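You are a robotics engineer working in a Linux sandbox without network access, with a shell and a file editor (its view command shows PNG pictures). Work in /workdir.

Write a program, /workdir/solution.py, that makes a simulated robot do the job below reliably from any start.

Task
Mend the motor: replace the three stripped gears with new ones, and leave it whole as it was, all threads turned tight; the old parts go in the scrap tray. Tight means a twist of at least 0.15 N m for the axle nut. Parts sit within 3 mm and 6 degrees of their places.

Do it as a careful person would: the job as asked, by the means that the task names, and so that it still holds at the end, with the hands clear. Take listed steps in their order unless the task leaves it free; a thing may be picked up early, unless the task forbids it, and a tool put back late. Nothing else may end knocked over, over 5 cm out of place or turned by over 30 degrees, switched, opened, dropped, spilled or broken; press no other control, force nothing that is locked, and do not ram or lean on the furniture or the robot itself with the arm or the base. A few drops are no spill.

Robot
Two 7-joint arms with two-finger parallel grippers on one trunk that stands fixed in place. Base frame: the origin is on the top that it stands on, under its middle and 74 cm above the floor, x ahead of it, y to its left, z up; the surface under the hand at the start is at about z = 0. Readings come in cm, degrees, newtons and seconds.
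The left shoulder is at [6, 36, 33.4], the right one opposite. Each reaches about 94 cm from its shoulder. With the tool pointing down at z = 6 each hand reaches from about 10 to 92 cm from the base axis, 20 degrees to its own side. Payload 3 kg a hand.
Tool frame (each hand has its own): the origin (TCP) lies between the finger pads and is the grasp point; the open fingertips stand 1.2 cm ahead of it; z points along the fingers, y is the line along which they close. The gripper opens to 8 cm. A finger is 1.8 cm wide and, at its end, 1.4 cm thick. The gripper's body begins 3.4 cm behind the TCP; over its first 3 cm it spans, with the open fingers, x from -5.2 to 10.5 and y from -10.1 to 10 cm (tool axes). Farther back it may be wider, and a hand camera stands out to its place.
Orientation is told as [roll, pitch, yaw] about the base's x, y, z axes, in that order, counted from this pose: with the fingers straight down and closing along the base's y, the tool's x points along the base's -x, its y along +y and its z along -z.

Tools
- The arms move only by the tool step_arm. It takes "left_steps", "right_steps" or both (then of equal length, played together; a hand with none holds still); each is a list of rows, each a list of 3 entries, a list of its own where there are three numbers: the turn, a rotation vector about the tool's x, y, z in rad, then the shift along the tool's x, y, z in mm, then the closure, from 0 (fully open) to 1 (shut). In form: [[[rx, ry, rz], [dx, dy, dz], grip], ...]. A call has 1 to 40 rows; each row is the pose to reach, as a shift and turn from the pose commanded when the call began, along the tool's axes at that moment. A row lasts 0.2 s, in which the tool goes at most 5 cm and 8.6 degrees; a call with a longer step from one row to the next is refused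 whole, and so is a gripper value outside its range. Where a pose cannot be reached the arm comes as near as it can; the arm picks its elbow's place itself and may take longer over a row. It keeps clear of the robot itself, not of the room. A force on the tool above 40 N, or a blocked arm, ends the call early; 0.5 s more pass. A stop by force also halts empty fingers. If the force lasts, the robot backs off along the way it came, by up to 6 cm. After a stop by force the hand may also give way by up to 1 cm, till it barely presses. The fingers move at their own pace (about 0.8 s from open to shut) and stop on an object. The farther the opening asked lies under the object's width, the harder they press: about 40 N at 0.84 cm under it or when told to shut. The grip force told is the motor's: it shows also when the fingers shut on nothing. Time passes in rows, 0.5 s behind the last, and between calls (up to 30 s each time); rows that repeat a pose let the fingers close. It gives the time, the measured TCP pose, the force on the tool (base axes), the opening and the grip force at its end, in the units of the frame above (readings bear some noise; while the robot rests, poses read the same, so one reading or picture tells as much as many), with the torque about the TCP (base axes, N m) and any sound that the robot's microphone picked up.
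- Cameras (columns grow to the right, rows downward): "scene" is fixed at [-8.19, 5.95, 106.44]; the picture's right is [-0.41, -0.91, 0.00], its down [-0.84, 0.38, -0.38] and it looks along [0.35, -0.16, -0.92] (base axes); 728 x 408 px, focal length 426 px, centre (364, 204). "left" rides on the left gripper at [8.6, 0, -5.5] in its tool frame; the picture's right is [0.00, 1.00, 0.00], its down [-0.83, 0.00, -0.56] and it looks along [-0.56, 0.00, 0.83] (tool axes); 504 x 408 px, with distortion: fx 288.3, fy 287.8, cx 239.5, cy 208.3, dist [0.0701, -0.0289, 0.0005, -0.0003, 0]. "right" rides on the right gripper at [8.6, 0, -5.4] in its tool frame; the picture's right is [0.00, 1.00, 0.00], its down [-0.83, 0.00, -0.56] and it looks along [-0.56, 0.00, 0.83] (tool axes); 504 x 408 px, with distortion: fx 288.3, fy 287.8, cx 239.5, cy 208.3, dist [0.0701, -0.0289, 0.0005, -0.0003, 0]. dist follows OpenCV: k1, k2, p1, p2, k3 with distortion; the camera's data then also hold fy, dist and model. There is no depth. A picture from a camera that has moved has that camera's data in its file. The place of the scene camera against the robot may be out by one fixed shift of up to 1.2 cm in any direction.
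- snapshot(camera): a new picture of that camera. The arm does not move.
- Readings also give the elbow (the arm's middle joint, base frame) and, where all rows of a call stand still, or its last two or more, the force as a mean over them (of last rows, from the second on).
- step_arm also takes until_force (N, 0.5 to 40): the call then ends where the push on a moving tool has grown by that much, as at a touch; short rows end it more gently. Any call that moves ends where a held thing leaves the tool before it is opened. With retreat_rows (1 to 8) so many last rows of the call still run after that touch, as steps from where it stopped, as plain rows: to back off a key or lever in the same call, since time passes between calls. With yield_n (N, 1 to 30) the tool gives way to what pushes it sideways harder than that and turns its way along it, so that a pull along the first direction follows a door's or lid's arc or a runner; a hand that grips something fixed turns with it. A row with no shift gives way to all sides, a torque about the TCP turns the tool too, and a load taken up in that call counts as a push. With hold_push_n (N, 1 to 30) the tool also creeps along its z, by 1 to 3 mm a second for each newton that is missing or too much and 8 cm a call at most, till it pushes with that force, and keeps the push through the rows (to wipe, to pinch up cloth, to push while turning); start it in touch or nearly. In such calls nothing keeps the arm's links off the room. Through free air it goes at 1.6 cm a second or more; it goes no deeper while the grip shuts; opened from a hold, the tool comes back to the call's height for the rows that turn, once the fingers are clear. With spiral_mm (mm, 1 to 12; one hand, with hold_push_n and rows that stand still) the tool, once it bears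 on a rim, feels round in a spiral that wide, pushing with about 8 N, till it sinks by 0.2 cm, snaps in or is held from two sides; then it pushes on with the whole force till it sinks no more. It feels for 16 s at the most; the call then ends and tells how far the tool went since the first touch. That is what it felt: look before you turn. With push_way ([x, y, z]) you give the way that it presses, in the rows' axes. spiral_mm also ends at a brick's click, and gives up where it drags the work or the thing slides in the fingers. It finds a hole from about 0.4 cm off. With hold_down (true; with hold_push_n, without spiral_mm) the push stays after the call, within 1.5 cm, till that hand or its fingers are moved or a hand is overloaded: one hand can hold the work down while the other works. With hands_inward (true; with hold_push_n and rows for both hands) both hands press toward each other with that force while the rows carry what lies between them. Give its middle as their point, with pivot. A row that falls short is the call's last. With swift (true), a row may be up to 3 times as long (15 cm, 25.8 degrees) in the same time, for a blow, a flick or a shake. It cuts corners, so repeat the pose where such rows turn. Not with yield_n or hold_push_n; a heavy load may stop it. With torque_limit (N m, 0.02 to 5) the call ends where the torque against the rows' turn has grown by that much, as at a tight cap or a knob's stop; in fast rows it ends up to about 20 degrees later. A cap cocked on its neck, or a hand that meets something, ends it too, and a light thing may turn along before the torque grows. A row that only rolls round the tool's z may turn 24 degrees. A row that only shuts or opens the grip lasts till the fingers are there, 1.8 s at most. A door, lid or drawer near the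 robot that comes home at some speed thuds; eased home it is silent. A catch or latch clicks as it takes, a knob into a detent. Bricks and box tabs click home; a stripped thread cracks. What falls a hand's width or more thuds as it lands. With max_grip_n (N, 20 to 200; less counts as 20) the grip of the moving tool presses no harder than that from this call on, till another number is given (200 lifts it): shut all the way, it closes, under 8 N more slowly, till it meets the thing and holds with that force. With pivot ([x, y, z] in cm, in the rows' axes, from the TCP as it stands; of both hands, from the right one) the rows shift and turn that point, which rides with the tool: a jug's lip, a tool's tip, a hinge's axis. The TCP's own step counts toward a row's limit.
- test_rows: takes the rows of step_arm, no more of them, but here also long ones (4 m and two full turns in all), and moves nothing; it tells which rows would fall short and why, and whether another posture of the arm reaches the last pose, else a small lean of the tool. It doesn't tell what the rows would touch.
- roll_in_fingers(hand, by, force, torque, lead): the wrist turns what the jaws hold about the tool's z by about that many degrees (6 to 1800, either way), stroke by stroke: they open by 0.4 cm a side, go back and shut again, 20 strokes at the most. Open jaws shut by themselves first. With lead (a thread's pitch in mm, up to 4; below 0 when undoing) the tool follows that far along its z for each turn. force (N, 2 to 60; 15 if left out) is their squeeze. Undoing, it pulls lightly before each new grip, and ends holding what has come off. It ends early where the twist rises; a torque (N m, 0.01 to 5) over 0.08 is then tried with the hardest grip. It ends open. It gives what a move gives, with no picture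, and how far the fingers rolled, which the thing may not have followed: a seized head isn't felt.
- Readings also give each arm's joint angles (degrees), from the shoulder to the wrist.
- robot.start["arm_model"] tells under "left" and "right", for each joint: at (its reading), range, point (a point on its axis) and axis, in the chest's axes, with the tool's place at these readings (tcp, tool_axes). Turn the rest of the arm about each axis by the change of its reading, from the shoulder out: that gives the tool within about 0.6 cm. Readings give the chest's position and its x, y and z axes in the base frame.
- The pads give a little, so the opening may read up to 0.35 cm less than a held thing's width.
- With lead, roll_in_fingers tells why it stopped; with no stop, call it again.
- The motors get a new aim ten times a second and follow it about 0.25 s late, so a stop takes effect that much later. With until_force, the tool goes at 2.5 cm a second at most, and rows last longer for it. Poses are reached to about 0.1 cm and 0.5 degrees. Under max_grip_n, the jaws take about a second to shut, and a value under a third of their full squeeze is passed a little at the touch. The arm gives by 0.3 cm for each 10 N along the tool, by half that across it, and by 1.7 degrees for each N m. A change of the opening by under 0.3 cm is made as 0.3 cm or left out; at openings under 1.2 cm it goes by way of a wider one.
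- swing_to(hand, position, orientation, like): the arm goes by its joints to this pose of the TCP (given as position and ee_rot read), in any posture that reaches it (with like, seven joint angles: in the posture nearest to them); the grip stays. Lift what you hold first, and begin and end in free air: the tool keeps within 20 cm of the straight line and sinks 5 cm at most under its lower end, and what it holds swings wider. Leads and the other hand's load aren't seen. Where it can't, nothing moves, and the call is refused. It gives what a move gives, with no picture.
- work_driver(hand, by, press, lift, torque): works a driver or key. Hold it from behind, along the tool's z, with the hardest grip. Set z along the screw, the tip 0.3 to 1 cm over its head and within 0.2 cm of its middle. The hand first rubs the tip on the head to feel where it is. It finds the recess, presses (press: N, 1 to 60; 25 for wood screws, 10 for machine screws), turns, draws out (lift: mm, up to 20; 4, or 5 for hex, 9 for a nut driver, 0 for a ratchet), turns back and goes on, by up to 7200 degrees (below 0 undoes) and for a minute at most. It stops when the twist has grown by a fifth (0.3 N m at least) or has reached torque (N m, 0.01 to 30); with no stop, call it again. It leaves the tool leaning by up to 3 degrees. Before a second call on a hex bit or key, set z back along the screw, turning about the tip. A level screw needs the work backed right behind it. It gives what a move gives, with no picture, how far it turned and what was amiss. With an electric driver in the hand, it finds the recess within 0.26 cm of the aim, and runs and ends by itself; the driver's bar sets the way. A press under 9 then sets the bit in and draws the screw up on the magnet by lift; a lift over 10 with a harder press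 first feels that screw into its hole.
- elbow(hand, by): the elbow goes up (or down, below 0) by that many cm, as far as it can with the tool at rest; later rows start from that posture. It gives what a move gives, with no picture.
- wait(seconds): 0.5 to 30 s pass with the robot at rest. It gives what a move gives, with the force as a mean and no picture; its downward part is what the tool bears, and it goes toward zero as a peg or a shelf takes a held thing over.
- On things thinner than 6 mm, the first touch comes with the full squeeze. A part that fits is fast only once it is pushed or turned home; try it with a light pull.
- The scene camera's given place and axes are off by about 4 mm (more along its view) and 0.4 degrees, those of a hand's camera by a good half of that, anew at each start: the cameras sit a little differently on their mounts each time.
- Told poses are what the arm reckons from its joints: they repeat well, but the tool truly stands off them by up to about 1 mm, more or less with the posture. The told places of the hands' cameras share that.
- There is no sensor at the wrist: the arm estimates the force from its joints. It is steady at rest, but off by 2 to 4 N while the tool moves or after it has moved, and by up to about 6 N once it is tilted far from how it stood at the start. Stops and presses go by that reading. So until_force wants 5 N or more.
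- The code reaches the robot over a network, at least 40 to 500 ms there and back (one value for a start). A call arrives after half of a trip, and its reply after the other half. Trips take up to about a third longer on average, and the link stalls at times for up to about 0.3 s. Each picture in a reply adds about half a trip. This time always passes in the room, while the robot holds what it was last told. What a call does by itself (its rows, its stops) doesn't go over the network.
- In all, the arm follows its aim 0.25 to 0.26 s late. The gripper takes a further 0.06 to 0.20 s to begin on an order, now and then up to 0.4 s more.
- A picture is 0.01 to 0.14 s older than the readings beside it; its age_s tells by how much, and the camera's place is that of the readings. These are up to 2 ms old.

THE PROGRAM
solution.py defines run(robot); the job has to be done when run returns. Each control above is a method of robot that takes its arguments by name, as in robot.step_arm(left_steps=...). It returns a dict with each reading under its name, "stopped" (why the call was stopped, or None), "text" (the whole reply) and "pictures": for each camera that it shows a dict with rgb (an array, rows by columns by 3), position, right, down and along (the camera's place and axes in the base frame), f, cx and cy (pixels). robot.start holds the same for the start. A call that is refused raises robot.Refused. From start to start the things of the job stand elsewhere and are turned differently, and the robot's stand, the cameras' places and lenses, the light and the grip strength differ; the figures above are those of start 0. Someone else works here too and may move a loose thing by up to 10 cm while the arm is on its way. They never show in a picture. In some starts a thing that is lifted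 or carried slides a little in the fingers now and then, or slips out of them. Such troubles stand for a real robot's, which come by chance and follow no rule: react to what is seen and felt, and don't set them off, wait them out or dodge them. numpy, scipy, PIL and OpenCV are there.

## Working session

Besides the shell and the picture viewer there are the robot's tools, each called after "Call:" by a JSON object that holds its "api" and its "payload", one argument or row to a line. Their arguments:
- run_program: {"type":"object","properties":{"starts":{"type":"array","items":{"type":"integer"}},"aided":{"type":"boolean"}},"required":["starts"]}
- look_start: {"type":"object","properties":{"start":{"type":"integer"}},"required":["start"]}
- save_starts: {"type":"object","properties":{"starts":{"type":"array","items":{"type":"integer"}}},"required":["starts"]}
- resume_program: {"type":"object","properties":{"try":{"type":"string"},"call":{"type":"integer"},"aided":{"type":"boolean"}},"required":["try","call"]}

Start 0 reads:
t: 0.0
left_position: [48.51, 0.02, 36.69]
left_ee_rot: [0.0, 0.1, 0.0]
left_force: [0.0, 0.0, 0.0]
left_torque: [0.0, 0.0, 0.0]
left_grip_width: 8.0
left_grip_force: 0.1
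left_joint angles: [34.4, 0.2, 5.9, 113.0, 0.0, 66.8, 40.2]
left_elbow: [12.4, 30.6, 65.0]
right_position: [42.54, -46.67, 35.64]
right_ee_rot: [0.0, 0.0, 0.0]
right_force: [0.0, 0.0, 0.0]
right_torque: [0.0, 0.0, 0.0]
right_grip_width: 8.0
right_grip_force: 0.1
right_joint angles: [-15.4, -30.8, -0.8, 145.4, -0.5, 65.5, -15.9]
right_elbow: [-2.8, -33.7, 64.81]
chest position: [0.0, -0.0, 33.4]
chest axes: [[1.0, 0.0004, 0.0], [-0.0004, 1.0, 0.0], [0.0, 0.0, 1.0]]
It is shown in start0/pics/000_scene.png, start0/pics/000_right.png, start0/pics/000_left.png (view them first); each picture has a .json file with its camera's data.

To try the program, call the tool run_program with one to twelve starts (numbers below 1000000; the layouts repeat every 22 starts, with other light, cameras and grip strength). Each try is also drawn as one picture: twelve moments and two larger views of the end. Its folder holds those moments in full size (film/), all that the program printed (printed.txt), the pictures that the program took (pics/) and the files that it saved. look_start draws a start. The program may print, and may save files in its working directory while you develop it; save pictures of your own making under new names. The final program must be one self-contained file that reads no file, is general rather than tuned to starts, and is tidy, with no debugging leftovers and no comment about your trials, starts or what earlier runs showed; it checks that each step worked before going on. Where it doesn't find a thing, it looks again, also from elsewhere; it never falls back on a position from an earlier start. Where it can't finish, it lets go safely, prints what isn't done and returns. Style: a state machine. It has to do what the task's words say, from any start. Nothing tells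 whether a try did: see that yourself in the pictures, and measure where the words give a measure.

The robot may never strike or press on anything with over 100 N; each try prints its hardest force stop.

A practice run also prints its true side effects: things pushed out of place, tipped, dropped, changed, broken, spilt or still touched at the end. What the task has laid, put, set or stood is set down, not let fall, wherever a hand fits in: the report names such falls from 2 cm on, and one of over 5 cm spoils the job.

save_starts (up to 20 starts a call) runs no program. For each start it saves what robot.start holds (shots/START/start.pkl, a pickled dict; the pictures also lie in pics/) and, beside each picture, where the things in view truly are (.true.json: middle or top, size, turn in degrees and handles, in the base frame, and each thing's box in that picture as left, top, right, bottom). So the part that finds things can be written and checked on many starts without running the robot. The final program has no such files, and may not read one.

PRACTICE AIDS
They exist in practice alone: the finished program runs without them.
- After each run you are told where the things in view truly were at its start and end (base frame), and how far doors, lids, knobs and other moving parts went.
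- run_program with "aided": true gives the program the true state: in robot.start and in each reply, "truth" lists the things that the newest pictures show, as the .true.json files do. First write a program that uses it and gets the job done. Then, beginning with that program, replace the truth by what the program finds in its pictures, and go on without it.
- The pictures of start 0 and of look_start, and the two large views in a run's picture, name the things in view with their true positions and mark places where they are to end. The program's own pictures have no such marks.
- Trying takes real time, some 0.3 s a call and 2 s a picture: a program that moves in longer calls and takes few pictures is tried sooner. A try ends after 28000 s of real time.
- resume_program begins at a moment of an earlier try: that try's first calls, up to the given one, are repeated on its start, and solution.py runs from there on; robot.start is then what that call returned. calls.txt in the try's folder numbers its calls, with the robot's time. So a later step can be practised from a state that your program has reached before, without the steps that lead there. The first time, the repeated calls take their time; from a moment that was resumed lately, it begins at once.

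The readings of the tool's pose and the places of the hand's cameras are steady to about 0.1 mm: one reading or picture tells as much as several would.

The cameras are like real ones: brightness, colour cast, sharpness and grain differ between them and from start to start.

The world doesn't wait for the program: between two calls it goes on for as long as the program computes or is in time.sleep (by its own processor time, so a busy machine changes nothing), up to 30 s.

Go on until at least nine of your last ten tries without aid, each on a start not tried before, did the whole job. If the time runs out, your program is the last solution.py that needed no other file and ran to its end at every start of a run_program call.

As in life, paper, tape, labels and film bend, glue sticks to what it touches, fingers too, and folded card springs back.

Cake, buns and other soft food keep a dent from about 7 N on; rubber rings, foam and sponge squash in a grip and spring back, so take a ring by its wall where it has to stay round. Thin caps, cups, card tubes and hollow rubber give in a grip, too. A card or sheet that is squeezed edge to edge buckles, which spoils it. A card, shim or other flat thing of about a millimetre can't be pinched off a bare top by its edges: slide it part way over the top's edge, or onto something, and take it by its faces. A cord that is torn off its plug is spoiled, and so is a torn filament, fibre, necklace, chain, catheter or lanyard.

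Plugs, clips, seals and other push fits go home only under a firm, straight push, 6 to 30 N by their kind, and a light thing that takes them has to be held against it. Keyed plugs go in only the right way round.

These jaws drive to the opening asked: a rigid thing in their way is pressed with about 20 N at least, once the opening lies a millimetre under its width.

```bash
cd /workdir && ls -laR . | head -50 && cat start0/pics/*.json
```

```text
.:
total 16
drwxr-xr-x  4 agent agent 4096 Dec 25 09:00 .
drwxr-xr-x 22 root  root  4096 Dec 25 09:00 ..
drwxr-xr-x  2 agent agent 4096 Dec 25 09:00 pics
drwxr-xr-x  3 agent agent 4096 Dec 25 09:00 start0

./pics:
total 8
drwxr-xr-x 2 agent agent 4096 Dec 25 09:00 .
drwxr-xr-x 4 agent agent 4096 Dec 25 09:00 ..

./start0:
total 12
drwxr-xr-x 3 agent agent 4096 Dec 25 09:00 .
drwxr-xr-x 4 agent agent 4096 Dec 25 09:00 ..
drwxr-xr-x 2 agent agent 4096 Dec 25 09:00 pics

./start0/pics:
total 956
drwxr-xr-x 2 agent agent   4096 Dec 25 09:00 .
drwxr-xr-x 3 agent agent   4096 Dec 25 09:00 ..
-rw-r--r-- 1 agent agent    267 Jan  1  1970 000_left.json
-rw-r--r-- 1 agent agent 226759 Jan  1  1970 000_left.png
-rw-r--r-- 1 agent agent    271 Jan  1  1970 000_right.json
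-rw-r--r-- 1 agent agent 259344 Jan  1  1970 000_right.png
-rw-r--r-- 1 agent agent    196 Jan  1  1970 000_scene.json
-rw-r--r-- 1 agent agent 466654 Jan  1  1970 000_scene.png
{"position": [39.99, 0.2, 42.21], "right": [0.0, 1.0, -0.0007], "down": [0.8273, 0.0003, 0.5617], "along": [0.5617, -0.0006, -0.8273], "f": 288.3, "cx": 239.5, "cy": 208.3, "fy": 287.8, "dist": [0.0701, -0.0289, 0.0005, -0.0003, 0], "model": "radial", "age_s": 0.068}{"position": [33.93, -46.6, 41.03], "right": [-0.0001, 1.0, -0.0007], "down": [0.8265, 0.0006, 0.563], "along": [0.563, -0.0005, -0.8265], "f": 288.3, "cx": 239.5, "cy": 208.3, "fy": 287.8, "dist": [0.0701, -0.0289, 0.0005, -0.0003, 0], "model": "radial", "age_s": 0.082}{"position": [-8.19, 5.95, 106.44], "right": [-0.4074, -0.9132, 0.0], "down": [-0.8432, 0.3762, -0.3841], "along": [0.3508, -0.1565, -0.9233], "f": 426.1, "cx": 364.0, "cy": 204.0, "age_s": 0.082}
```

View /workdir/start0/pics/000_scene.png

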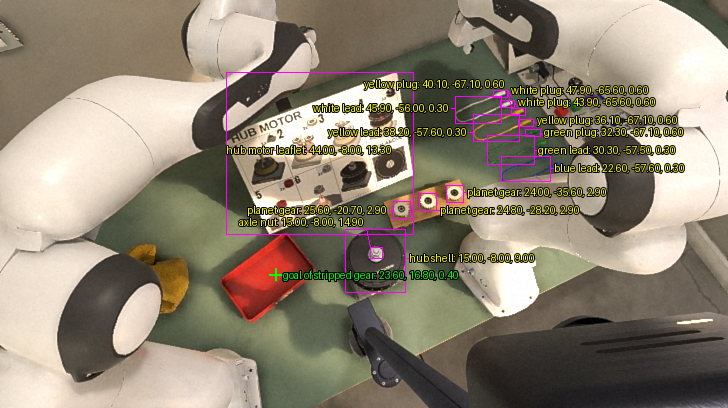

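View /workdir/start0/pics/000_right.png

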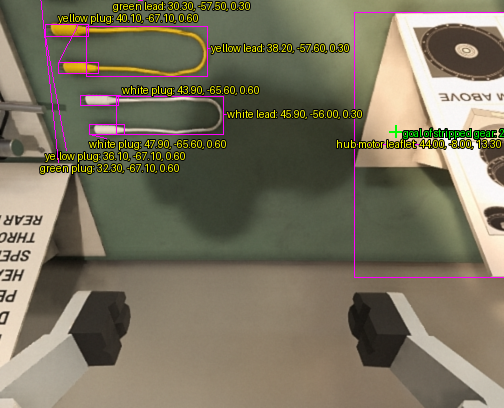

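View /workdir/start0/pics/000_left.png

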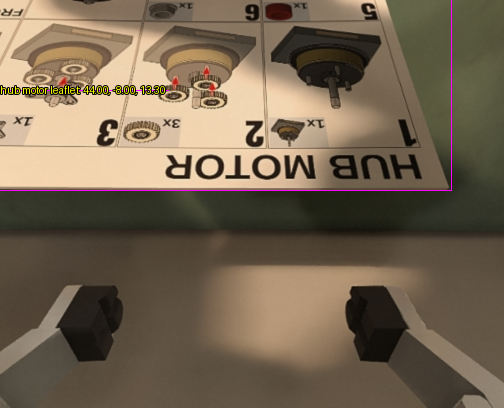

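Call:
{"api": "save_starts", "payload": {
  "starts": [0,1,2,3,4,5,6,7,8,9,10,11,12,13,14,15,16,17,18,19]
}}

```text
shots/0: start.pkl, pics/000_scene.true.json, pics/000_right.true.json, pics/000_left.true.json
shots/1: start.pkl, pics/000_scene.true.json, pics/000_right.true.json, pics/000_left.true.json
shots/2: start.pkl, pics/000_scene.true.json, pics/000_right.true.json, pics/000_left.true.json
shots/3: start.pkl, pics/000_scene.true.json, pics/000_right.true.json, pics/000_left.true.json
shots/4: start.pkl, pics/000_scene.true.json, pics/000_right.true.json, pics/000_left.true.json
shots/5: start.pkl, pics/000_scene.true.json, pics/000_right.true.json, pics/000_left.true.json
shots/6: start.pkl, pics/000_scene.true.json, pics/000_right.true.json, pics/000_left.true.json
shots/7: start.pkl, pics/000_scene.true.json, pics/000_right.true.json, pics/000_left.true.json
shots/8: start.pkl, pics/000_scene.true.json, pics/000_right.true.json, pics/000_left.true.json
shots/9: start.pkl, pics/000_scene.true.json, pics/000_right.true.json, pics/000_left.true.json
shots/10: start.pkl, pics/000_scene.true.json, pics/000_right.true.json, pics/000_left.true.json
shots/11: start.pkl, pics/000_scene.true.json, pics/000_right.true.json, pics/000_left.true.json
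shots/12: start.pkl, pics/000_scene.true.json, pics/000_right.true.json, pics/000_left.true.json
shots/13: start.pkl, pics/000_scene.true.json, pics/000_right.true.json, pics/000_left.true.json
shots/14: start.pkl, pics/000_scene.true.json, pics/000_right.true.json, pics/000_left.true.json
shots/15: start.pkl, pics/000_scene.true.json, pics/000_right.true.json, pics/000_left.true.json
shots/16: start.pkl, pics/000_scene.true.json, pics/000_right.true.json, pics/000_left.true.json
shots/17: start.pkl, pics/000_scene.true.json, pics/000_right.true.json, pics/000_left.true.json
shots/18: start.pkl, pics/000_scene.true.json, pics/000_right.true.json, pics/000_left.true.json
shots/19: start.pkl, pics/000_scene.true.json, pics/000_right.true.json, pics/000_left.true.json
```

```bash
cd /workdir && ls -R . | head -60; nproc; free -g; python3 -c "import cv2, scipy, numpy; print(cv2.__version__, scipy.__version__, numpy.__version__)"; python3 --version; pip list 2>/dev/null
```

```text
.:
pics
shots
start0

./pics:

./shots:
0
1
10
11
12
13
14
15
16
17
18
19
2
3
4
5
6
7
8
9

./shots/0:
pics
start.pkl

./shots/0/pics:
000_left.json
000_left.png
000_left.true.json
000_right.json
000_right.png
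000_right.true.json
000_scene.json
000_scene.png
000_scene.true.json

./shots/1:
pics
start.pkl

./shots/1/pics:
000_left.json
000_left.png
000_left.true.json
000_right.json
000_right.png
000_right.true.json
000_scene.json
000_scene.png
000_scene.true.json

./shots/10:
2
               total        used        free      shared  buff/cache   available
Mem:               3           0           3           0           0           3
Swap:              0           0           0
4.12.0 1.16.1 2.3.5
Python 3.13.15
```

```bash
cd /workdir && cat shots/0/pics/000_scene.true.json; echo; python3 -c "
import pickle
d=pickle.load(open('shots/0/start.pkl','rb'))
for k,v in d.items():
    if k=='pictures':
        for c,p in v.items(): print(c,{a:(b if a!='rgb' else b.shape) for a,b in p.items()})
    else: print(k,':',v)
"
```

```text
{"time_s": 0.0, "things": [{"name": "planet gear", "centre": [25.6, -20.7, 2.9], "size": [4.3, 4.3, 1.2], "yaw": -96.0, "tilt": 0, "foot_top_z": [2.3, 3.5], "box": [393, 201, 410, 218]}, {"name": "planet gear", "centre": [24.8, -28.2, 2.9], "size": [4.3, 4.3, 1.2], "yaw": -65.0, "tilt": 0, "foot_top_z": [2.3, 3.5], "box": [419, 193, 436, 210]}, {"name": "planet gear", "centre": [24.0, -35.6, 2.9], "size": [4.3, 4.3, 1.2], "yaw": -34.0, "tilt": 0, "foot_top_z": [2.3, 3.5], "box": [446, 185, 463, 202]}, {"name": "hub shell", "centre": [15.0, -8.0, 9.0], "size": [13.9, 13.9, 8.0], "yaw": -90.0, "tilt": 0, "foot_top_z": [5.0, 13.0], "box": [345, 229, 405, 292]}, {"name": "axle nut", "centre": [15.0, -8.0, 14.9], "size": [2.5, 2.5, 1.2], "yaw": -90.0, "tilt": 0, "foot_top_z": [14.3, 15.5], "box": [370, 247, 382, 258]}, {"name": "mot scrap", "top": [23.6, 16.8, 0.4], "size": [19.4, 12.4], "yaw": -75.0}, {"name": "hub motor leaflet", "centre": [44.0, -8.0, 13.3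], "size": [42.0, 19.3, 26.5], "yaw": -90.0, "tilt": 0, "foot_top_z": [0.0, 26.5], "box": [226, 72, 413, 234]}, {"name": "white lead", "centre": [45.9, -56.0, 0.3], "corners": [[44.2, -50.0, 0.2], [43.9, -63.4, 0.6], [47.9, -63.4, 0.6], [47.1, -49.8, 0.2]], "top_z": 0.6, "box": [455, 96, 501, 123]}, {"name": "yellow lead", "centre": [38.2, -57.6, 0.3], "corners": [[36.1, -64.9, 0.6], [40.1, -64.9, 0.6], [39.7, -51.7, 0.2], [37.0, -51.4, 0.2]], "top_z": 0.6, "box": [473, 114, 519, 141]}, {"name": "green lead", "centre": [30.3, -57.5, 0.3], "corners": [[28.6, -51.5, 0.2], [28.3, -64.9, 0.6], [32.3, -64.9, 0.6], [31.5, -51.3, 0.2]], "top_z": 0.6, "box": [487, 135, 534, 164]}, {"name": "white plug", "centre": [43.9, -65.6, 0.6], "size": [1.1, 1.1, 4.8], "yaw": 0.0, "tilt": 90, "foot_top_z": [0.0, 1.1], "box": [500, 100, 514, 107]}, {"name": "white plug", "centre": [47.9, -65.6, 0.6], "size": [1.1, 1.1, 4.8], "yaw": 0.0, "tilt": 90, "foot_top_z": [0.0, 1.1], "box": [493, 90, 507, 97]}, {"name": "yellow plug", "centre": [40.1, -67.1, 0.6], "size": [1.1, 1.1, 4.8], "yaw": 0.0, "tilt": 90, "foot_top_z": [0.0, 1.1], "box": [511, 108, 525, 115]}, {"name": "yellow plug", "centre": [36.1, -67.1, 0.6], "size": [1.1, 1.1, 4.8], "yaw": 0.0, "tilt": 90, "foot_top_z": [0.0, 1.1], "box": [518, 119, 533, 126]}, {"name": "green plug", "centre": [32.3, -67.1, 0.6], "size": [1.1, 1.1, 4.8], "yaw": 0.0, "tilt": 90, "foot_top_z": [0.0, 1.1], "box": [525, 129, 540, 136]}, {"name": "blue lead", "centre": [22.6, -57.6, 0.3], "corners": [[21.2, -51.8, 0.2], [20.5, -64.9, 0.6], [24.5, -64.9, 0.6], [24.1, -51.6, 0.2]], "top_z": 0.6, "box": [501, 156, 550, 181]}]}
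stopped : None
text : t: 0.0
left_position: [48.51, 0.02, 36.69]
left_ee_rot: [0.0, 0.1, 0.0]
left_force: [0.0, 0.0, 0.0]
left_torque: [0.0, 0.0, 0.0]
left_grip_width: 8.0
left_grip_force: 0.1
left_joint angles: [34.4, 0.2, 5.9, 113.0, 0.0, 66.8, 40.2]
left_elbow: [12.4, 30.6, 65.0]
right_position: [42.54, -46.67, 35.64]
right_ee_rot: [0.0, 0.0, 0.0]
right_force: [0.0, 0.0, 0.0]
right_torque: [0.0, 0.0, 0.0]
right_grip_width: 8.0
right_grip_force: 0.1
right_joint angles: [-15.4, -30.8, -0.8, 145.4, -0.5, 65.5, -15.9]
right_elbow: [-2.8, -33.7, 64.81]
chest position: [0.0, -0.0, 33.4]
chest axes: [[1.0, 0.0004, 0.0], [-0.0004, 1.0, 0.0], [0.0, 0.0, 1.0]]
t : 0.0
left_position : [48.51, 0.02, 36.69]
left_ee_rot : [0.0, 0.1, 0.0]
left_force : [0.0, 0.0, 0.0]
left_torque : [0.0, 0.0, 0.0]
left_grip_width : 8.0
left_grip_force : 0.1
left_joint angles : [34.4, 0.2, 5.9, 113.0, 0.0, 66.8, 40.2]
left_elbow : [12.4, 30.6, 65.0]
right_position : [42.54, -46.67, 35.64]
right_ee_rot : [0.0, 0.0, 0.0]
right_force : [0.0, 0.0, 0.0]
right_torque : [0.0, 0.0, 0.0]
right_grip_width : 8.0
right_grip_force : 0.1
right_joint angles : [-15.4, -30.8, -0.8, 145.4, -0.5, 65.5, -15.9]
right_elbow : [-2.8, -33.7, 64.81]
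chest position : [0.0, -0.0, 33.4]
chest axes : [[1.0, 0.0004, 0.0], [-0.0004, 1.0, 0.0], [0.0, 0.0, 1.0]]
scene {'position': array([ -8.19,   5.95, 106.44]), 'right': array([-0.4074, -0.9132,  0.    ]), 'down': array([-0.8432,  0.3762, -0.3841]), 'along': array([ 0.3508, -0.1565, -0.9233]), 'f': 426.1, 'cx': 364.0, 'cy': 204.0, 'age_s': 0.082, 'rgb': (408, 728, 3)}
right {'position': array([ 33.93, -46.6 ,  41.03]), 'right': array([-1.e-04,  1.e+00, -7.e-04]), 'down': array([8.265e-01, 6.000e-04, 5.630e-01]), 'along': array([ 5.630e-01, -5.000e-04, -8.265e-01]), 'f': 288.3, 'cx': 239.5, 'cy': 208.3, 'fy': 287.8, 'dist': array([ 0.0701, -0.0289,  0.0005, -0.0003,  0.    ]), 'model': 'radial', 'age_s': 0.082, 'rgb': (408, 504, 3)}
left {'position': array([39.99,  0.2 , 42.21]), 'right': array([ 0.e+00,  1.e+00, -7.e-04]), 'down': array([8.273e-01, 3.000e-04, 5.617e-01]), 'along': array([ 5.617e-01, -6.000e-04, -8.273e-01]), 'f': 288.3, 'cx': 239.5, 'cy': 208.3, 'fy': 287.8, 'dist': array([ 0.0701, -0.0289,  0.0005, -0.0003,  0.    ]), 'model': 'radial', 'age_s': 0.068, 'rgb': (408, 504, 3)}
arm_model : {'left': {'at': [34.37, 0.21, 5.88, 113.04, 0.01, 66.79, 40.25], 'range': [[-164.0, 164.0], [-99.0, 99.0], [-164.0, 164.0], [6.0, 174.0], [-164.0, 164.0], [-33.0, 179.0], [-209.0, 119.0]], 'point': [[6.0, 36.0, 0.0], [6.0, 36.0, 0.0], [6.1, 35.93, 31.6], [12.39, 30.6, 31.57], [41.8, 5.7, 23.99], [41.8, 5.7, 23.99], [48.51, 0.01, 13.29]], 'axis': [[0.0, 0.0, -1.0], [0.5645, 0.8254, 0.0], [-0.0031, 0.0021, -1.0], [0.6462, 0.7632, -0.0004], [-0.7011, 0.5938, 0.3948], [0.6461, 0.7632, -0.0006], [0.001, -0.0001, 1.0]], 'slides': [False, False, False, False, False, False, False], 'tcp': [48.5, 0.01, 3.29], 'tool_axes': [[-1.0, 0.0, 0.001], [0.0, 1.0, 0.0001], [-0.001, 0.0001, -1.0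]]}, 'right': {'at': [-15.43, -30.85, -0.81, 145.36, -0.45, 65.48, -15.94], 'range': [[-164.0, 164.0], [-99.0, 99.0], [-164.0, 164.0], [6.0, 174.0], [-164.0, 164.0], [-33.0, 179.0], [-209.0, 119.0]], 'point': [[6.0, -36.0, 0.0], [6.0, -36.0, 0.0], [-9.62, -31.69, 27.13], [-2.82, -33.69, 31.36], [34.05, -44.28, 22.94], [34.05, -44.28, 22.94], [42.51, -46.7, 12.24]], 'axis': [[0.0, 0.0, 1.0], [0.2661, 0.9639, 0.0], [-0.4943, 0.1365, 0.8585], [0.2778, 0.9606, 0.0073], [0.8749, -0.2499, -0.4149], [0.2746, 0.9615, 0.0], [0.0002, 0.0, -1.0]], 'slides': [False, False, False, False, False, False, False], 'tcp': [42.51, -46.7, 2.24], 'tool_axes': [[-1.0, -0.0001, -0.0002], [-0.0001, 1.0, 0.0], [0.0002, 0.0, -1.0]]}}
```

```bash
cd /workdir && mkdir -p v && python3 -c "
import cv2, numpy as np
ims=[cv2.imread(f'shots/{i}/pics/000_scene.png') for i in range(20)]
for k in range(0,20,6):
    s=ims[k:k+6]
    while len(s)<6: s.append(np.zeros_like(ims[0]))
    cv2.imwrite(f'v/m{k}.png', np.vstack([np.hstack(s[j:j+2]) for j in (0,2,4)]))
im=ims[0][60:330,200:520]
cv2.imwrite('v/z0.png',cv2.resize(im,None,fx=4,fy=4,interpolation=cv2.INTER_CUBIC))
"
```

```text
(no output)
```

View /workdir/v/m0.png

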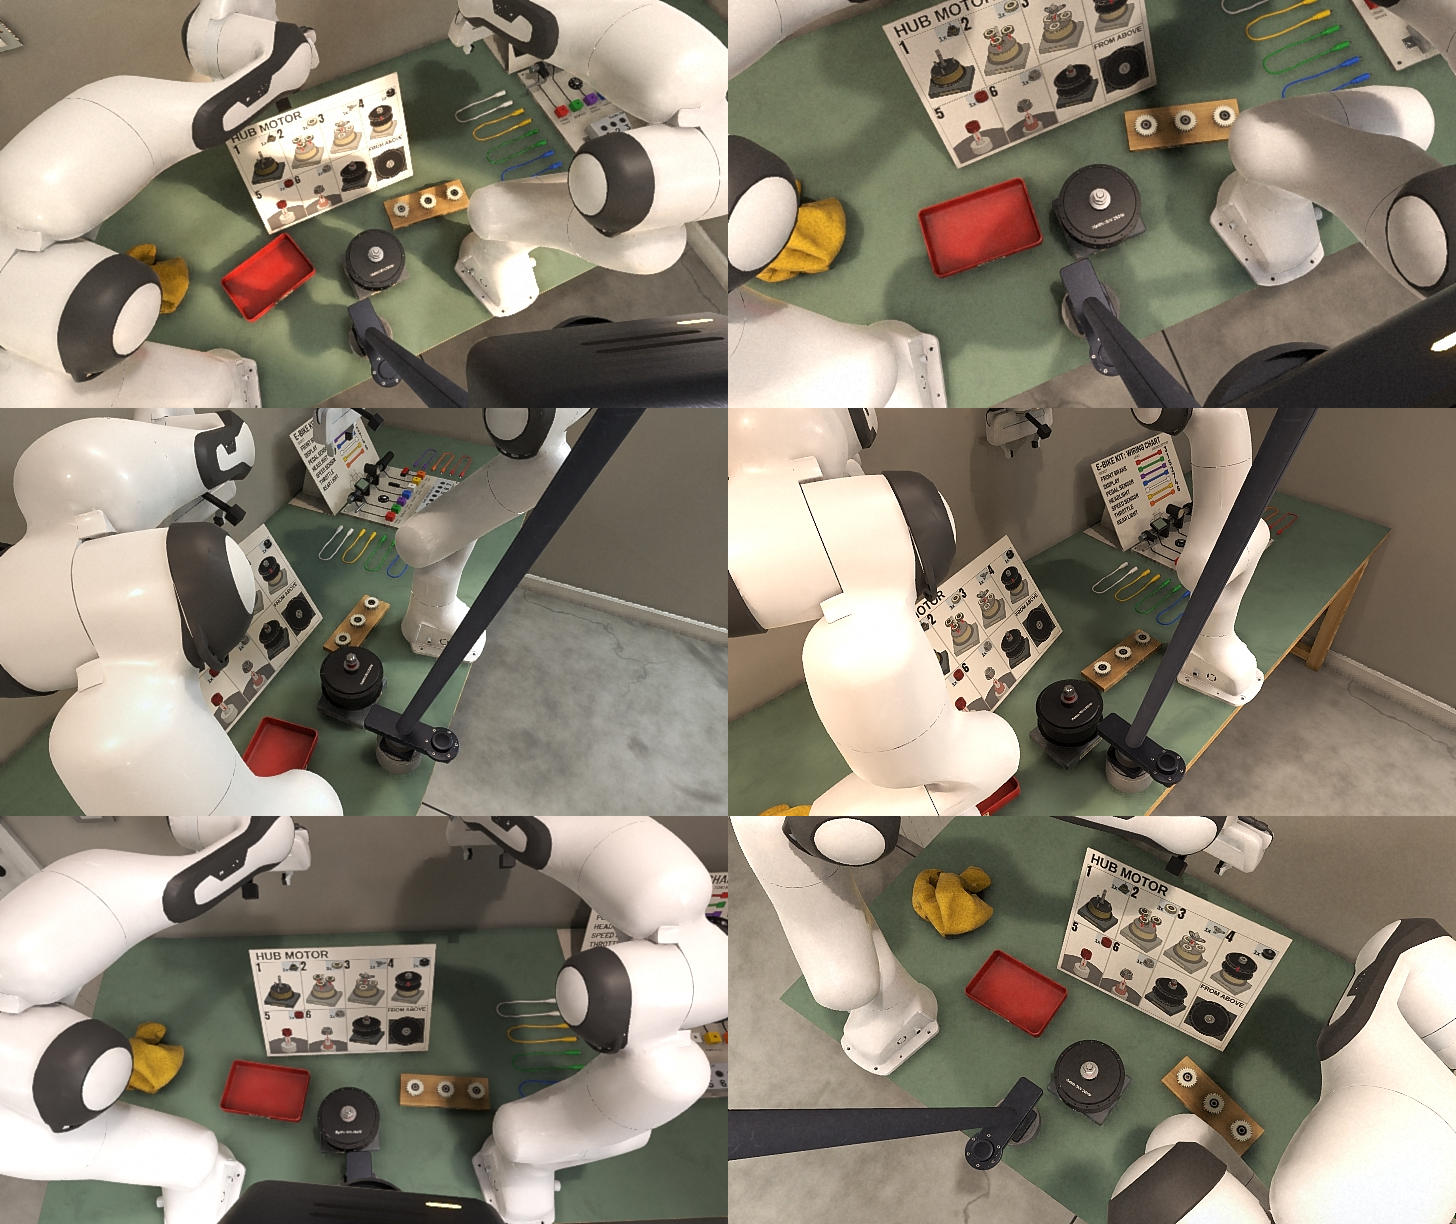

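View /workdir/v/z0.png

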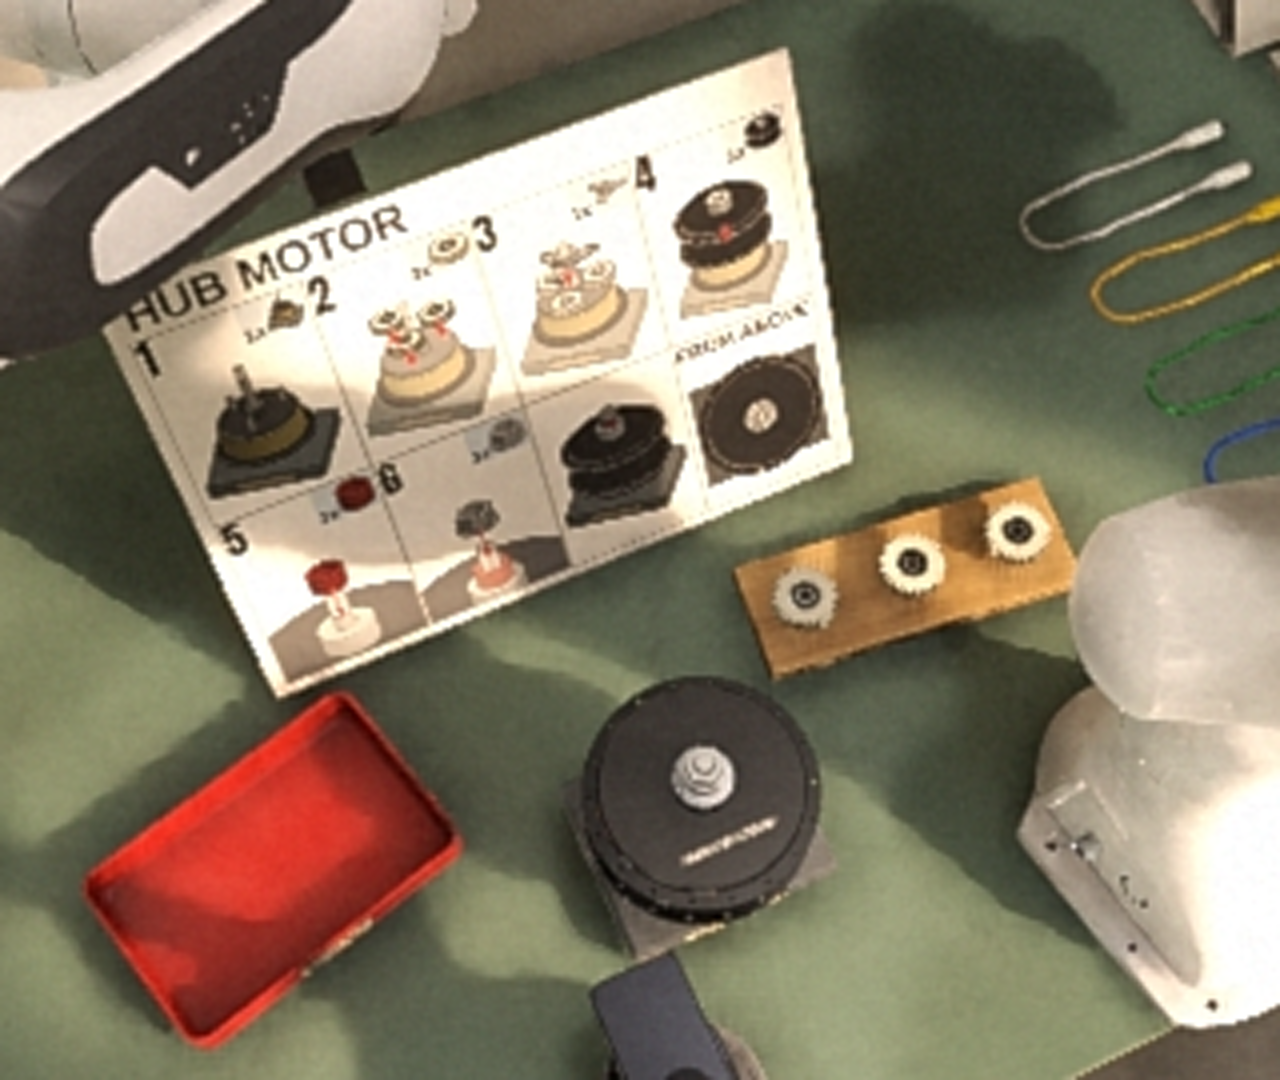

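```bash
cd /workdir && python3 -c "
import json,pickle
for i in range(20):
    d=json.load(open(f'shots/{i}/pics/000_scene.true.json'))
    s=pickle.load(open(f'shots/{i}/start.pkl','rb'))
    print(i, s['left_position'], s['right_position'], s['pictures']['scene']['position'], s['chest position'])
    for t in d['things']:
        if 'lead' in t['name'] or 'plug' in t['name']: continue
        print('   ',t['name'],t.get('centre',t.get('top')),t.get('size'),t.get('yaw'))
"
```

```text
0 [48.51, 0.02, 36.69] [42.54, -46.67, 35.64] [ -8.19   5.95 106.44] [0.0, -0.0, 33.4]
    planet gear [25.6, -20.7, 2.9] [4.3, 4.3, 1.2] -96.0
    planet gear [24.8, -28.2, 2.9] [4.3, 4.3, 1.2] -65.0
    planet gear [24.0, -35.6, 2.9] [4.3, 4.3, 1.2] -34.0
    hub shell [15.0, -8.0, 9.0] [13.9, 13.9, 8.0] -90.0
    axle nut [15.0, -8.0, 14.9] [2.5, 2.5, 1.2] -90.0
    mot scrap [23.6, 16.8, 0.4] [19.4, 12.4] -75.0
    hub motor leaflet [44.0, -8.0, 13.3] [42.0, 19.3, 26.5] -90.0
1 [51.93, -3.08, 34.78] [34.4, -44.47, 37.46] [ -6.64   3.28 101.28] [0.01, 0.01, 33.4]
    planet gear [27.3, -22.9, 2.9] [4.3, 4.3, 1.2] -106.0
    planet gear [25.2, -30.1, 2.9] [4.3, 4.3, 1.2] -75.0
    planet gear [23.1, -37.3, 2.9] [4.3, 4.3, 1.2] -44.0
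    hub shell [15.0, -8.0, 9.0] [13.9, 13.9, 8.0] -90.0
    axle nut [15.0, -8.0, 14.9] [2.5, 2.5, 1.2] -90.0
    mot scrap [21.4, 12.5, 0.4] [19.4, 12.4] -94.0
    hub motor leaflet [44.4, -8.1, 13.3] [42.0, 19.3, 26.5] -88.0
    gear board [25.2, -30.1, 1.5] [22.0, 8.0, 2.9] -106.0
2 [47.68, -9.08, 36.56] [37.81, -49.54, 39.74] [-10.46  40.82  88.14] [-0.01, 0.01, 33.42]
    planet gear [23.8, -20.5, 2.9] [4.3, 4.3, 1.2] -95.0
    planet gear [23.2, -28.0, 2.9] [4.3, 4.3, 1.2] -64.0
    planet gear [22.5, -35.5, 2.9] [4.3, 4.3, 1.2] -33.0
    hub shell [15.0, -8.0, 9.0] [13.9, 13.9, 8.0] -90.0
    axle spacer [15.0, -8.0, 13.6] [2.2, 2.2, 1.3] -90.0
    axle nut [15.0, -8.0, 14.9] [2.5, 2.5, 1.2] -90.0
    mot scrap [22.0, 15.1, 0.4] [19.4, 12.4] -82.0
    hub motor leaflet [44.2, -6.6, 13.3] [42.0, 19.3, 26.5] -94.0
3 [56.11, 22.37, 44.32] [69.44, -35.98, 38.94] [-30.97  45.07  88.43] [0.01, -0.0, 33.39]
    planet gear [21.3, -15.4, 2.9] [4.3, 4.3, 1.2] -92.0
    planet gear [21.0, -22.9, 2.9] [4.3, 4.3, 1.2] -61.0
    planet gear [20.8, -30.3, 2.9] [4.3, 4.3, 1.2] -30.0
    hub shell [15.0, 2.0, 9.0] [13.9, 13.9, 8.0] -90.0
    axle spacer [15.0, 2.0, 13.6] [2.2, 2.2, 1.3] -90.0
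    axle nut [15.0, 2.0, 14.9] [2.5, 2.5, 1.2] -90.0
    hub motor leaflet [44.1, 2.6, 13.3] [42.0, 19.3, 26.5] -75.0
4 [53.93, 17.11, 43.46] [62.43, -30.05, 40.46] [-10.58   0.25 109.54] [0.01, 0.0, 33.41]
    planet gear [23.6, -14.4, 2.9] [4.3, 4.3, 1.2] -95.0
    planet gear [22.9, -21.8, 2.9] [4.3, 4.3, 1.2] -64.0
    planet gear [22.2, -29.3, 2.9] [4.3, 4.3, 1.2] -33.0
    hub shell [15.0, 2.0, 9.0] [13.9, 13.9, 8.0] -90.0
    axle nut [15.0, 2.0, 14.9] [2.5, 2.5, 1.2] -90.0
    mot scrap [24.6, 22.5, 0.4] [19.4, 12.4] -101.0
    hub motor leaflet [44.0, 2.0, 13.3] [42.0, 19.3, 26.5] -90.0
5 [52.56, -5.07, 34.61] [41.58, -47.14, 34.96] [ -4.98 -21.5  105.6 ] [-0.02, 0.0, 33.41]
    planet gear [27.3, -24.5, 2.9] [4.3, 4.3, 1.2] -103.0
    planet gear [25.7, -31.8, 2.9] [4.3, 4.3, 1.2] -72.0
    planet gear [24.0, -39.1, 2.9] [4.3, 4.3, 1.2] -41.0
    hub shell [15.0, -8.0, 9.0] [13.9, 13.9, 8.0] -90.0
    axle nut [15.0, -8.0, 14.9] [2.5, 2.5, 1.2] -90.0
    mot scrap [23.1, 17.3, 0.4] [19.4, 12.4] -88.0
    hub motor leaflet [45.1, -6.3, 13.3] [42.0, 19.3, 26.5] -85.0
    gear board [25.7, -31.8, 1.5] [22.0, 8.0, 2.9] -103.0
6 [48.32, -3.78, 37.45] [38.57, -51.22, 38.02] [-32.17  60.29  45.15] [0.0, -0.01, 33.41]
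    planet gear [26.0, -33.6, 2.9] [4.3, 4.3, 1.2] -51.0
    planet gear [27.0, -41.0, 2.9] [4.3, 4.3, 1.2] -20.0
    hub shell [15.0, -8.0, 9.0] [13.9, 13.9, 8.0] -90.0
    axle spacer [15.0, -8.0, 13.6] [2.2, 2.2, 1.3] -90.0
    axle nut [15.0, -8.0, 14.9] [2.5, 2.5, 1.2] -90.0
    hub motor leaflet [44.4, -8.2, 13.3] [42.0, 19.3, 26.5] -90.0
    gear board [26.0, -33.6, 1.5] [22.0, 8.0, 2.9] -82.0
7 [47.66, -9.0, 41.78] [34.44, -52.05, 39.06] [-9.01 -0.8  88.24] [0.0, 0.01, 33.39]
    planet gear [27.0, -22.8, 2.9] [4.3, 4.3, 1.2] -100.0
    planet gear [25.7, -30.2, 2.9] [4.3, 4.3, 1.2] -69.0
    planet gear [24.4, -37.6, 2.9] [4.3, 4.3, 1.2] -38.0
    hub shell [15.0, -8.0, 9.0] [13.9, 13.9, 8.0] -90.0
    axle nut [15.0, -8.0, 14.9] [2.5, 2.5, 1.2] -90.0
    mot scrap [18.2, 17.6, 0.4] [19.4, 12.4] -115.0
    hub motor leaflet [43.8, -6.0, 13.3] [42.0, 19.3, 26.5] -91.0
8 [64.57, 22.43, 36.54] [54.82, -19.12, 42.6] [-10.24  -0.15  87.29] [0.02, -0.01, 33.4]
    planet gear [22.4, -14.7, 2.9] [4.3, 4.3, 1.2] -88.0
    planet gear [22.7, -22.2, 2.9] [4.3, 4.3, 1.2] -57.0
    planet gear [23.0, -29.7, 2.9] [4.3, 4.3, 1.2] -26.0
    hub shell [15.0, 2.0, 9.0] [13.9, 13.9, 8.0] -90.0
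    axle nut [15.0, 2.0, 14.9] [2.5, 2.5, 1.2] -90.0
    mot scrap [24.4, 27.1, 0.4] [19.4, 12.4] -101.0
    hub motor leaflet [45.4, 4.9, 13.3] [42.0, 19.3, 26.5] -91.0
9 [55.31, -3.15, 34.5] [36.47, -42.79, 40.24] [-39.25  49.   109.05] [-0.02, 0.01, 33.4]
    planet gear [22.9, -20.7, 2.9] [4.3, 4.3, 1.2] -93.0
    planet gear [22.5, -28.2, 2.9] [4.3, 4.3, 1.2] -62.0
    planet gear [22.1, -35.7, 2.9] [4.3, 4.3, 1.2] -31.0
    hub shell [15.0, -8.0, 9.0] [13.9, 13.9, 8.0] -90.0
    axle spacer [15.0, -8.0, 13.6] [2.2, 2.2, 1.3] -90.0
    axle nut [15.0, -8.0, 14.9] [2.5, 2.5, 1.2] -90.0
    hub motor leaflet [43.0, -7.0, 13.3] [42.0, 19.3, 26.5] -88.0
    gear board [22.5, -28.2, 1.5] [22.0, 8.0, 2.9] -93.0
10 [37.26, 41.79, 40.95] [60.54, 0.61, 36.25] [-9.92 -0.   87.49] [-0.0, 0.01, 33.41]
    planet gear [20.5, -3.2, 2.9] [4.3, 4.3, 1.2] -80.0
    planet gear [21.8, -10.6, 2.9] [4.3, 4.3, 1.2] -49.0
    planet gear [23.2, -18.0, 2.9] [4.3, 4.3, 1.2] -18.0
    hub shell [15.0, 12.0, 9.0] [13.9, 13.9, 8.0] -90.0
    axle nut [15.0, 12.0, 14.9] [2.5, 2.5, 1.2] -90.0
    mot scrap [25.0, 32.9, 0.4] [19.4, 12.4] -92.0
    hub motor leaflet [43.3, 12.2, 13.3] [42.0, 19.3, 26.5] -90.0
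    scrap tray [25.0, 32.9, 1.5] [20.0, 13.0, 3.0] -92.0
    yellow t-shirt [33.1, 64.1, 3.5] None None
11 [48.11, 22.15, 36.57] [63.26, -27.19, 40.0] [ -7.72  -6.26 109.88] [0.01, -0.01, 33.43]
    planet gear [23.5, -13.9, 2.9] [4.3, 4.3, 1.2] -89.0
    planet gear [23.6, -21.4, 2.9] [4.3, 4.3, 1.2] -58.0
    planet gear [23.6, -28.9, 2.9] [4.3, 4.3, 1.2] -27.0
    hub shell [15.0, 2.0, 9.0] [13.9, 13.9, 8.0] -90.0
    axle nut [15.0, 2.0, 14.9] [2.5, 2.5, 1.2] -90.0
    mot scrap [25.9, 27.8, 0.4] [19.4, 12.4] -91.0
    hub motor leaflet [45.6, 1.9, 13.3] [42.0, 19.3, 26.5] -85.0
    scrap tray [25.9, 27.8, 1.5] [20.0, 13.0, 3.0] -91.0
12 [53.64, 18.01, 38.15] [60.93, -23.3, 42.16] [ -9.41  13.79 107.57] [-0.01, 0.0, 33.4]
    planet gear [25.3, -13.2, 2.9] [4.3, 4.3, 1.2] -115.0
    planet gear [22.1, -20.0, 2.9] [4.3, 4.3, 1.2] -84.0
    planet gear [18.9, -26.7, 2.9] [4.3, 4.3, 1.2] -53.0
    hub shell [15.0, 2.0, 9.0] [13.9, 13.9, 8.0] -90.0
    axle nut [15.0, 2.0, 14.9] [2.5, 2.5, 1.2] -90.0
    mot scrap [22.1, 25.6, 0.4] [19.4, 12.4] -116.0
    hub motor leaflet [45.1, 2.6, 13.3] [42.0, 19.3, 26.5] -93.0
13 [48.33, -4.24, 38.81] [35.95, -46.24, 38.43] [-45.53  62.94  94.19] [0.0, -0.0, 33.4]
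    planet gear [27.0, -25.3, 2.9] [4.3, 4.3, 1.2] -108.0
    planet gear [24.7, -32.5, 2.9] [4.3, 4.3, 1.2] -77.0
    planet gear [22.3, -39.6, 2.9] [4.3, 4.3, 1.2] -46.0
    hub shell [15.0, -8.0, 9.0] [13.9, 13.9, 8.0] -90.0
    axle spacer [15.0, -8.0, 13.6] [2.2, 2.2, 1.3] -90.0
    axle nut [15.0, -8.0, 14.9] [2.5, 2.5, 1.2] -90.0
    hub motor leaflet [44.7, -7.0, 13.3] [42.0, 19.3, 26.5] -86.0
    gear board [24.7, -32.5, 1.5] [22.0, 8.0, 2.9] -108.0
14 [47.64, -9.0, 39.49] [44.65, -47.21, 44.29] [-12.03   8.81 109.16] [0.01, -0.0, 33.4]
    planet gear [26.3, -21.5, 2.9] [4.3, 4.3, 1.2] -103.0
    planet gear [24.6, -28.8, 2.9] [4.3, 4.3, 1.2] -72.0
    planet gear [22.9, -36.1, 2.9] [4.3, 4.3, 1.2] -41.0
    hub shell [15.0, -8.0, 9.0] [13.9, 13.9, 8.0] -90.0
    axle nut [15.0, -8.0, 14.9] [2.5, 2.5, 1.2] -90.0
    mot scrap [22.8, 16.9, 0.4] [19.4, 12.4] -92.0
    hub motor leaflet [43.8, -4.6, 13.3] [42.0, 19.3, 26.5] -89.0
15 [64.35, 27.25, 42.95] [54.87, -22.47, 40.07] [-10.3   -0.89  87.29] [-0.01, -0.02, 33.39]
    planet gear [23.2, -14.5, 2.9] [4.3, 4.3, 1.2] -88.0
    planet gear [23.5, -22.0, 2.9] [4.3, 4.3, 1.2] -57.0
    planet gear [23.7, -29.5, 2.9] [4.3, 4.3, 1.2] -26.0
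    hub shell [15.0, 2.0, 9.0] [13.9, 13.9, 8.0] -90.0
    axle nut [15.0, 2.0, 14.9] [2.5, 2.5, 1.2] -90.0
    mot scrap [23.5, 27.6, 0.4] [19.4, 12.4] -98.0
    hub motor leaflet [44.0, 3.9, 13.3] [42.0, 19.3, 26.5] -87.0
16 [48.0, -6.97, 39.4] [34.1, -50.21, 35.59] [-23.48  27.84  90.36] [-0.0, -0.0, 33.39]
    planet gear [23.4, -20.8, 2.9] [4.3, 4.3, 1.2] -97.0
    planet gear [22.4, -28.2, 2.9] [4.3, 4.3, 1.2] -66.0
    planet gear [21.5, -35.7, 2.9] [4.3, 4.3, 1.2] -35.0
    hub shell [15.0, -8.0, 9.0] [13.9, 13.9, 8.0] -90.0
    axle spacer [15.0, -8.0, 13.6] [2.2, 2.2, 1.3] -90.0
    axle nut [15.0, -8.0, 14.9] [2.5, 2.5, 1.2] -90.0
    mot scrap [21.7, 16.3, 0.4] [19.4, 12.4] -70.0
    hub motor leaflet [45.3, -7.8, 13.3] [42.0, 19.3, 26.5] -86.0
17 [48.12, -6.21, 37.91] [42.78, -49.24, 44.29] [ -8.53 -10.68 111.52] [-0.02, -0.01, 33.4]
    planet gear [22.8, -24.4, 2.9] [4.3, 4.3, 1.2] -84.0
    planet gear [23.6, -31.8, 2.9] [4.3, 4.3, 1.2] -53.0
    planet gear [24.4, -39.3, 2.9] [4.3, 4.3, 1.2] -22.0
    hub shell [15.0, -8.0, 9.0] [13.9, 13.9, 8.0] -90.0
    axle nut [15.0, -8.0, 14.9] [2.5, 2.5, 1.2] -90.0
    mot scrap [18.6, 15.3, 0.4] [19.4, 12.4] -96.0
    hub motor leaflet [45.2, -6.9, 13.3] [42.0, 19.3, 26.5] -87.0
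18 [48.09, -6.4, 41.95] [37.86, -40.73, 44.53] [-10.21  -0.82  87.33] [-0.02, -0.01, 33.4]
    planet gear [25.7, -24.9, 2.9] [4.3, 4.3, 1.2] -90.0
    planet gear [25.6, -32.4, 2.9] [4.3, 4.3, 1.2] -59.0
    planet gear [25.6, -39.9, 2.9] [4.3, 4.3, 1.2] -28.0
    hub shell [15.0, -8.0, 9.0] [13.9, 13.9, 8.0] -90.0
    axle nut [15.0, -8.0, 14.9] [2.5, 2.5, 1.2] -90.0
    mot scrap [24.2, 14.8, 0.4] [19.4, 12.4] -80.0
    hub motor leaflet [44.5, -5.8, 13.3] [42.0, 19.3, 26.5] -87.0
19 [48.26, -5.0, 39.35] [34.57, -49.34, 39.27] [ -7.9   -8.06 107.3 ] [0.02, 0.0, 33.4]
    planet gear [25.0, -22.9, 2.9] [4.3, 4.3, 1.2] -88.0
    planet gear [25.2, -30.4, 2.9] [4.3, 4.3, 1.2] -57.0
    planet gear [25.4, -37.9, 2.9] [4.3, 4.3, 1.2] -26.0
    hub shell [15.0, -8.0, 9.0] [13.9, 13.9, 8.0] -90.0
    axle nut [15.0, -8.0, 14.9] [2.5, 2.5, 1.2] -90.0
    mot scrap [19.4, 16.0, 0.4] [19.4, 12.4] -109.0
    hub motor leaflet [45.3, -7.0, 13.3] [42.0, 19.3, 26.5] -96.0
```

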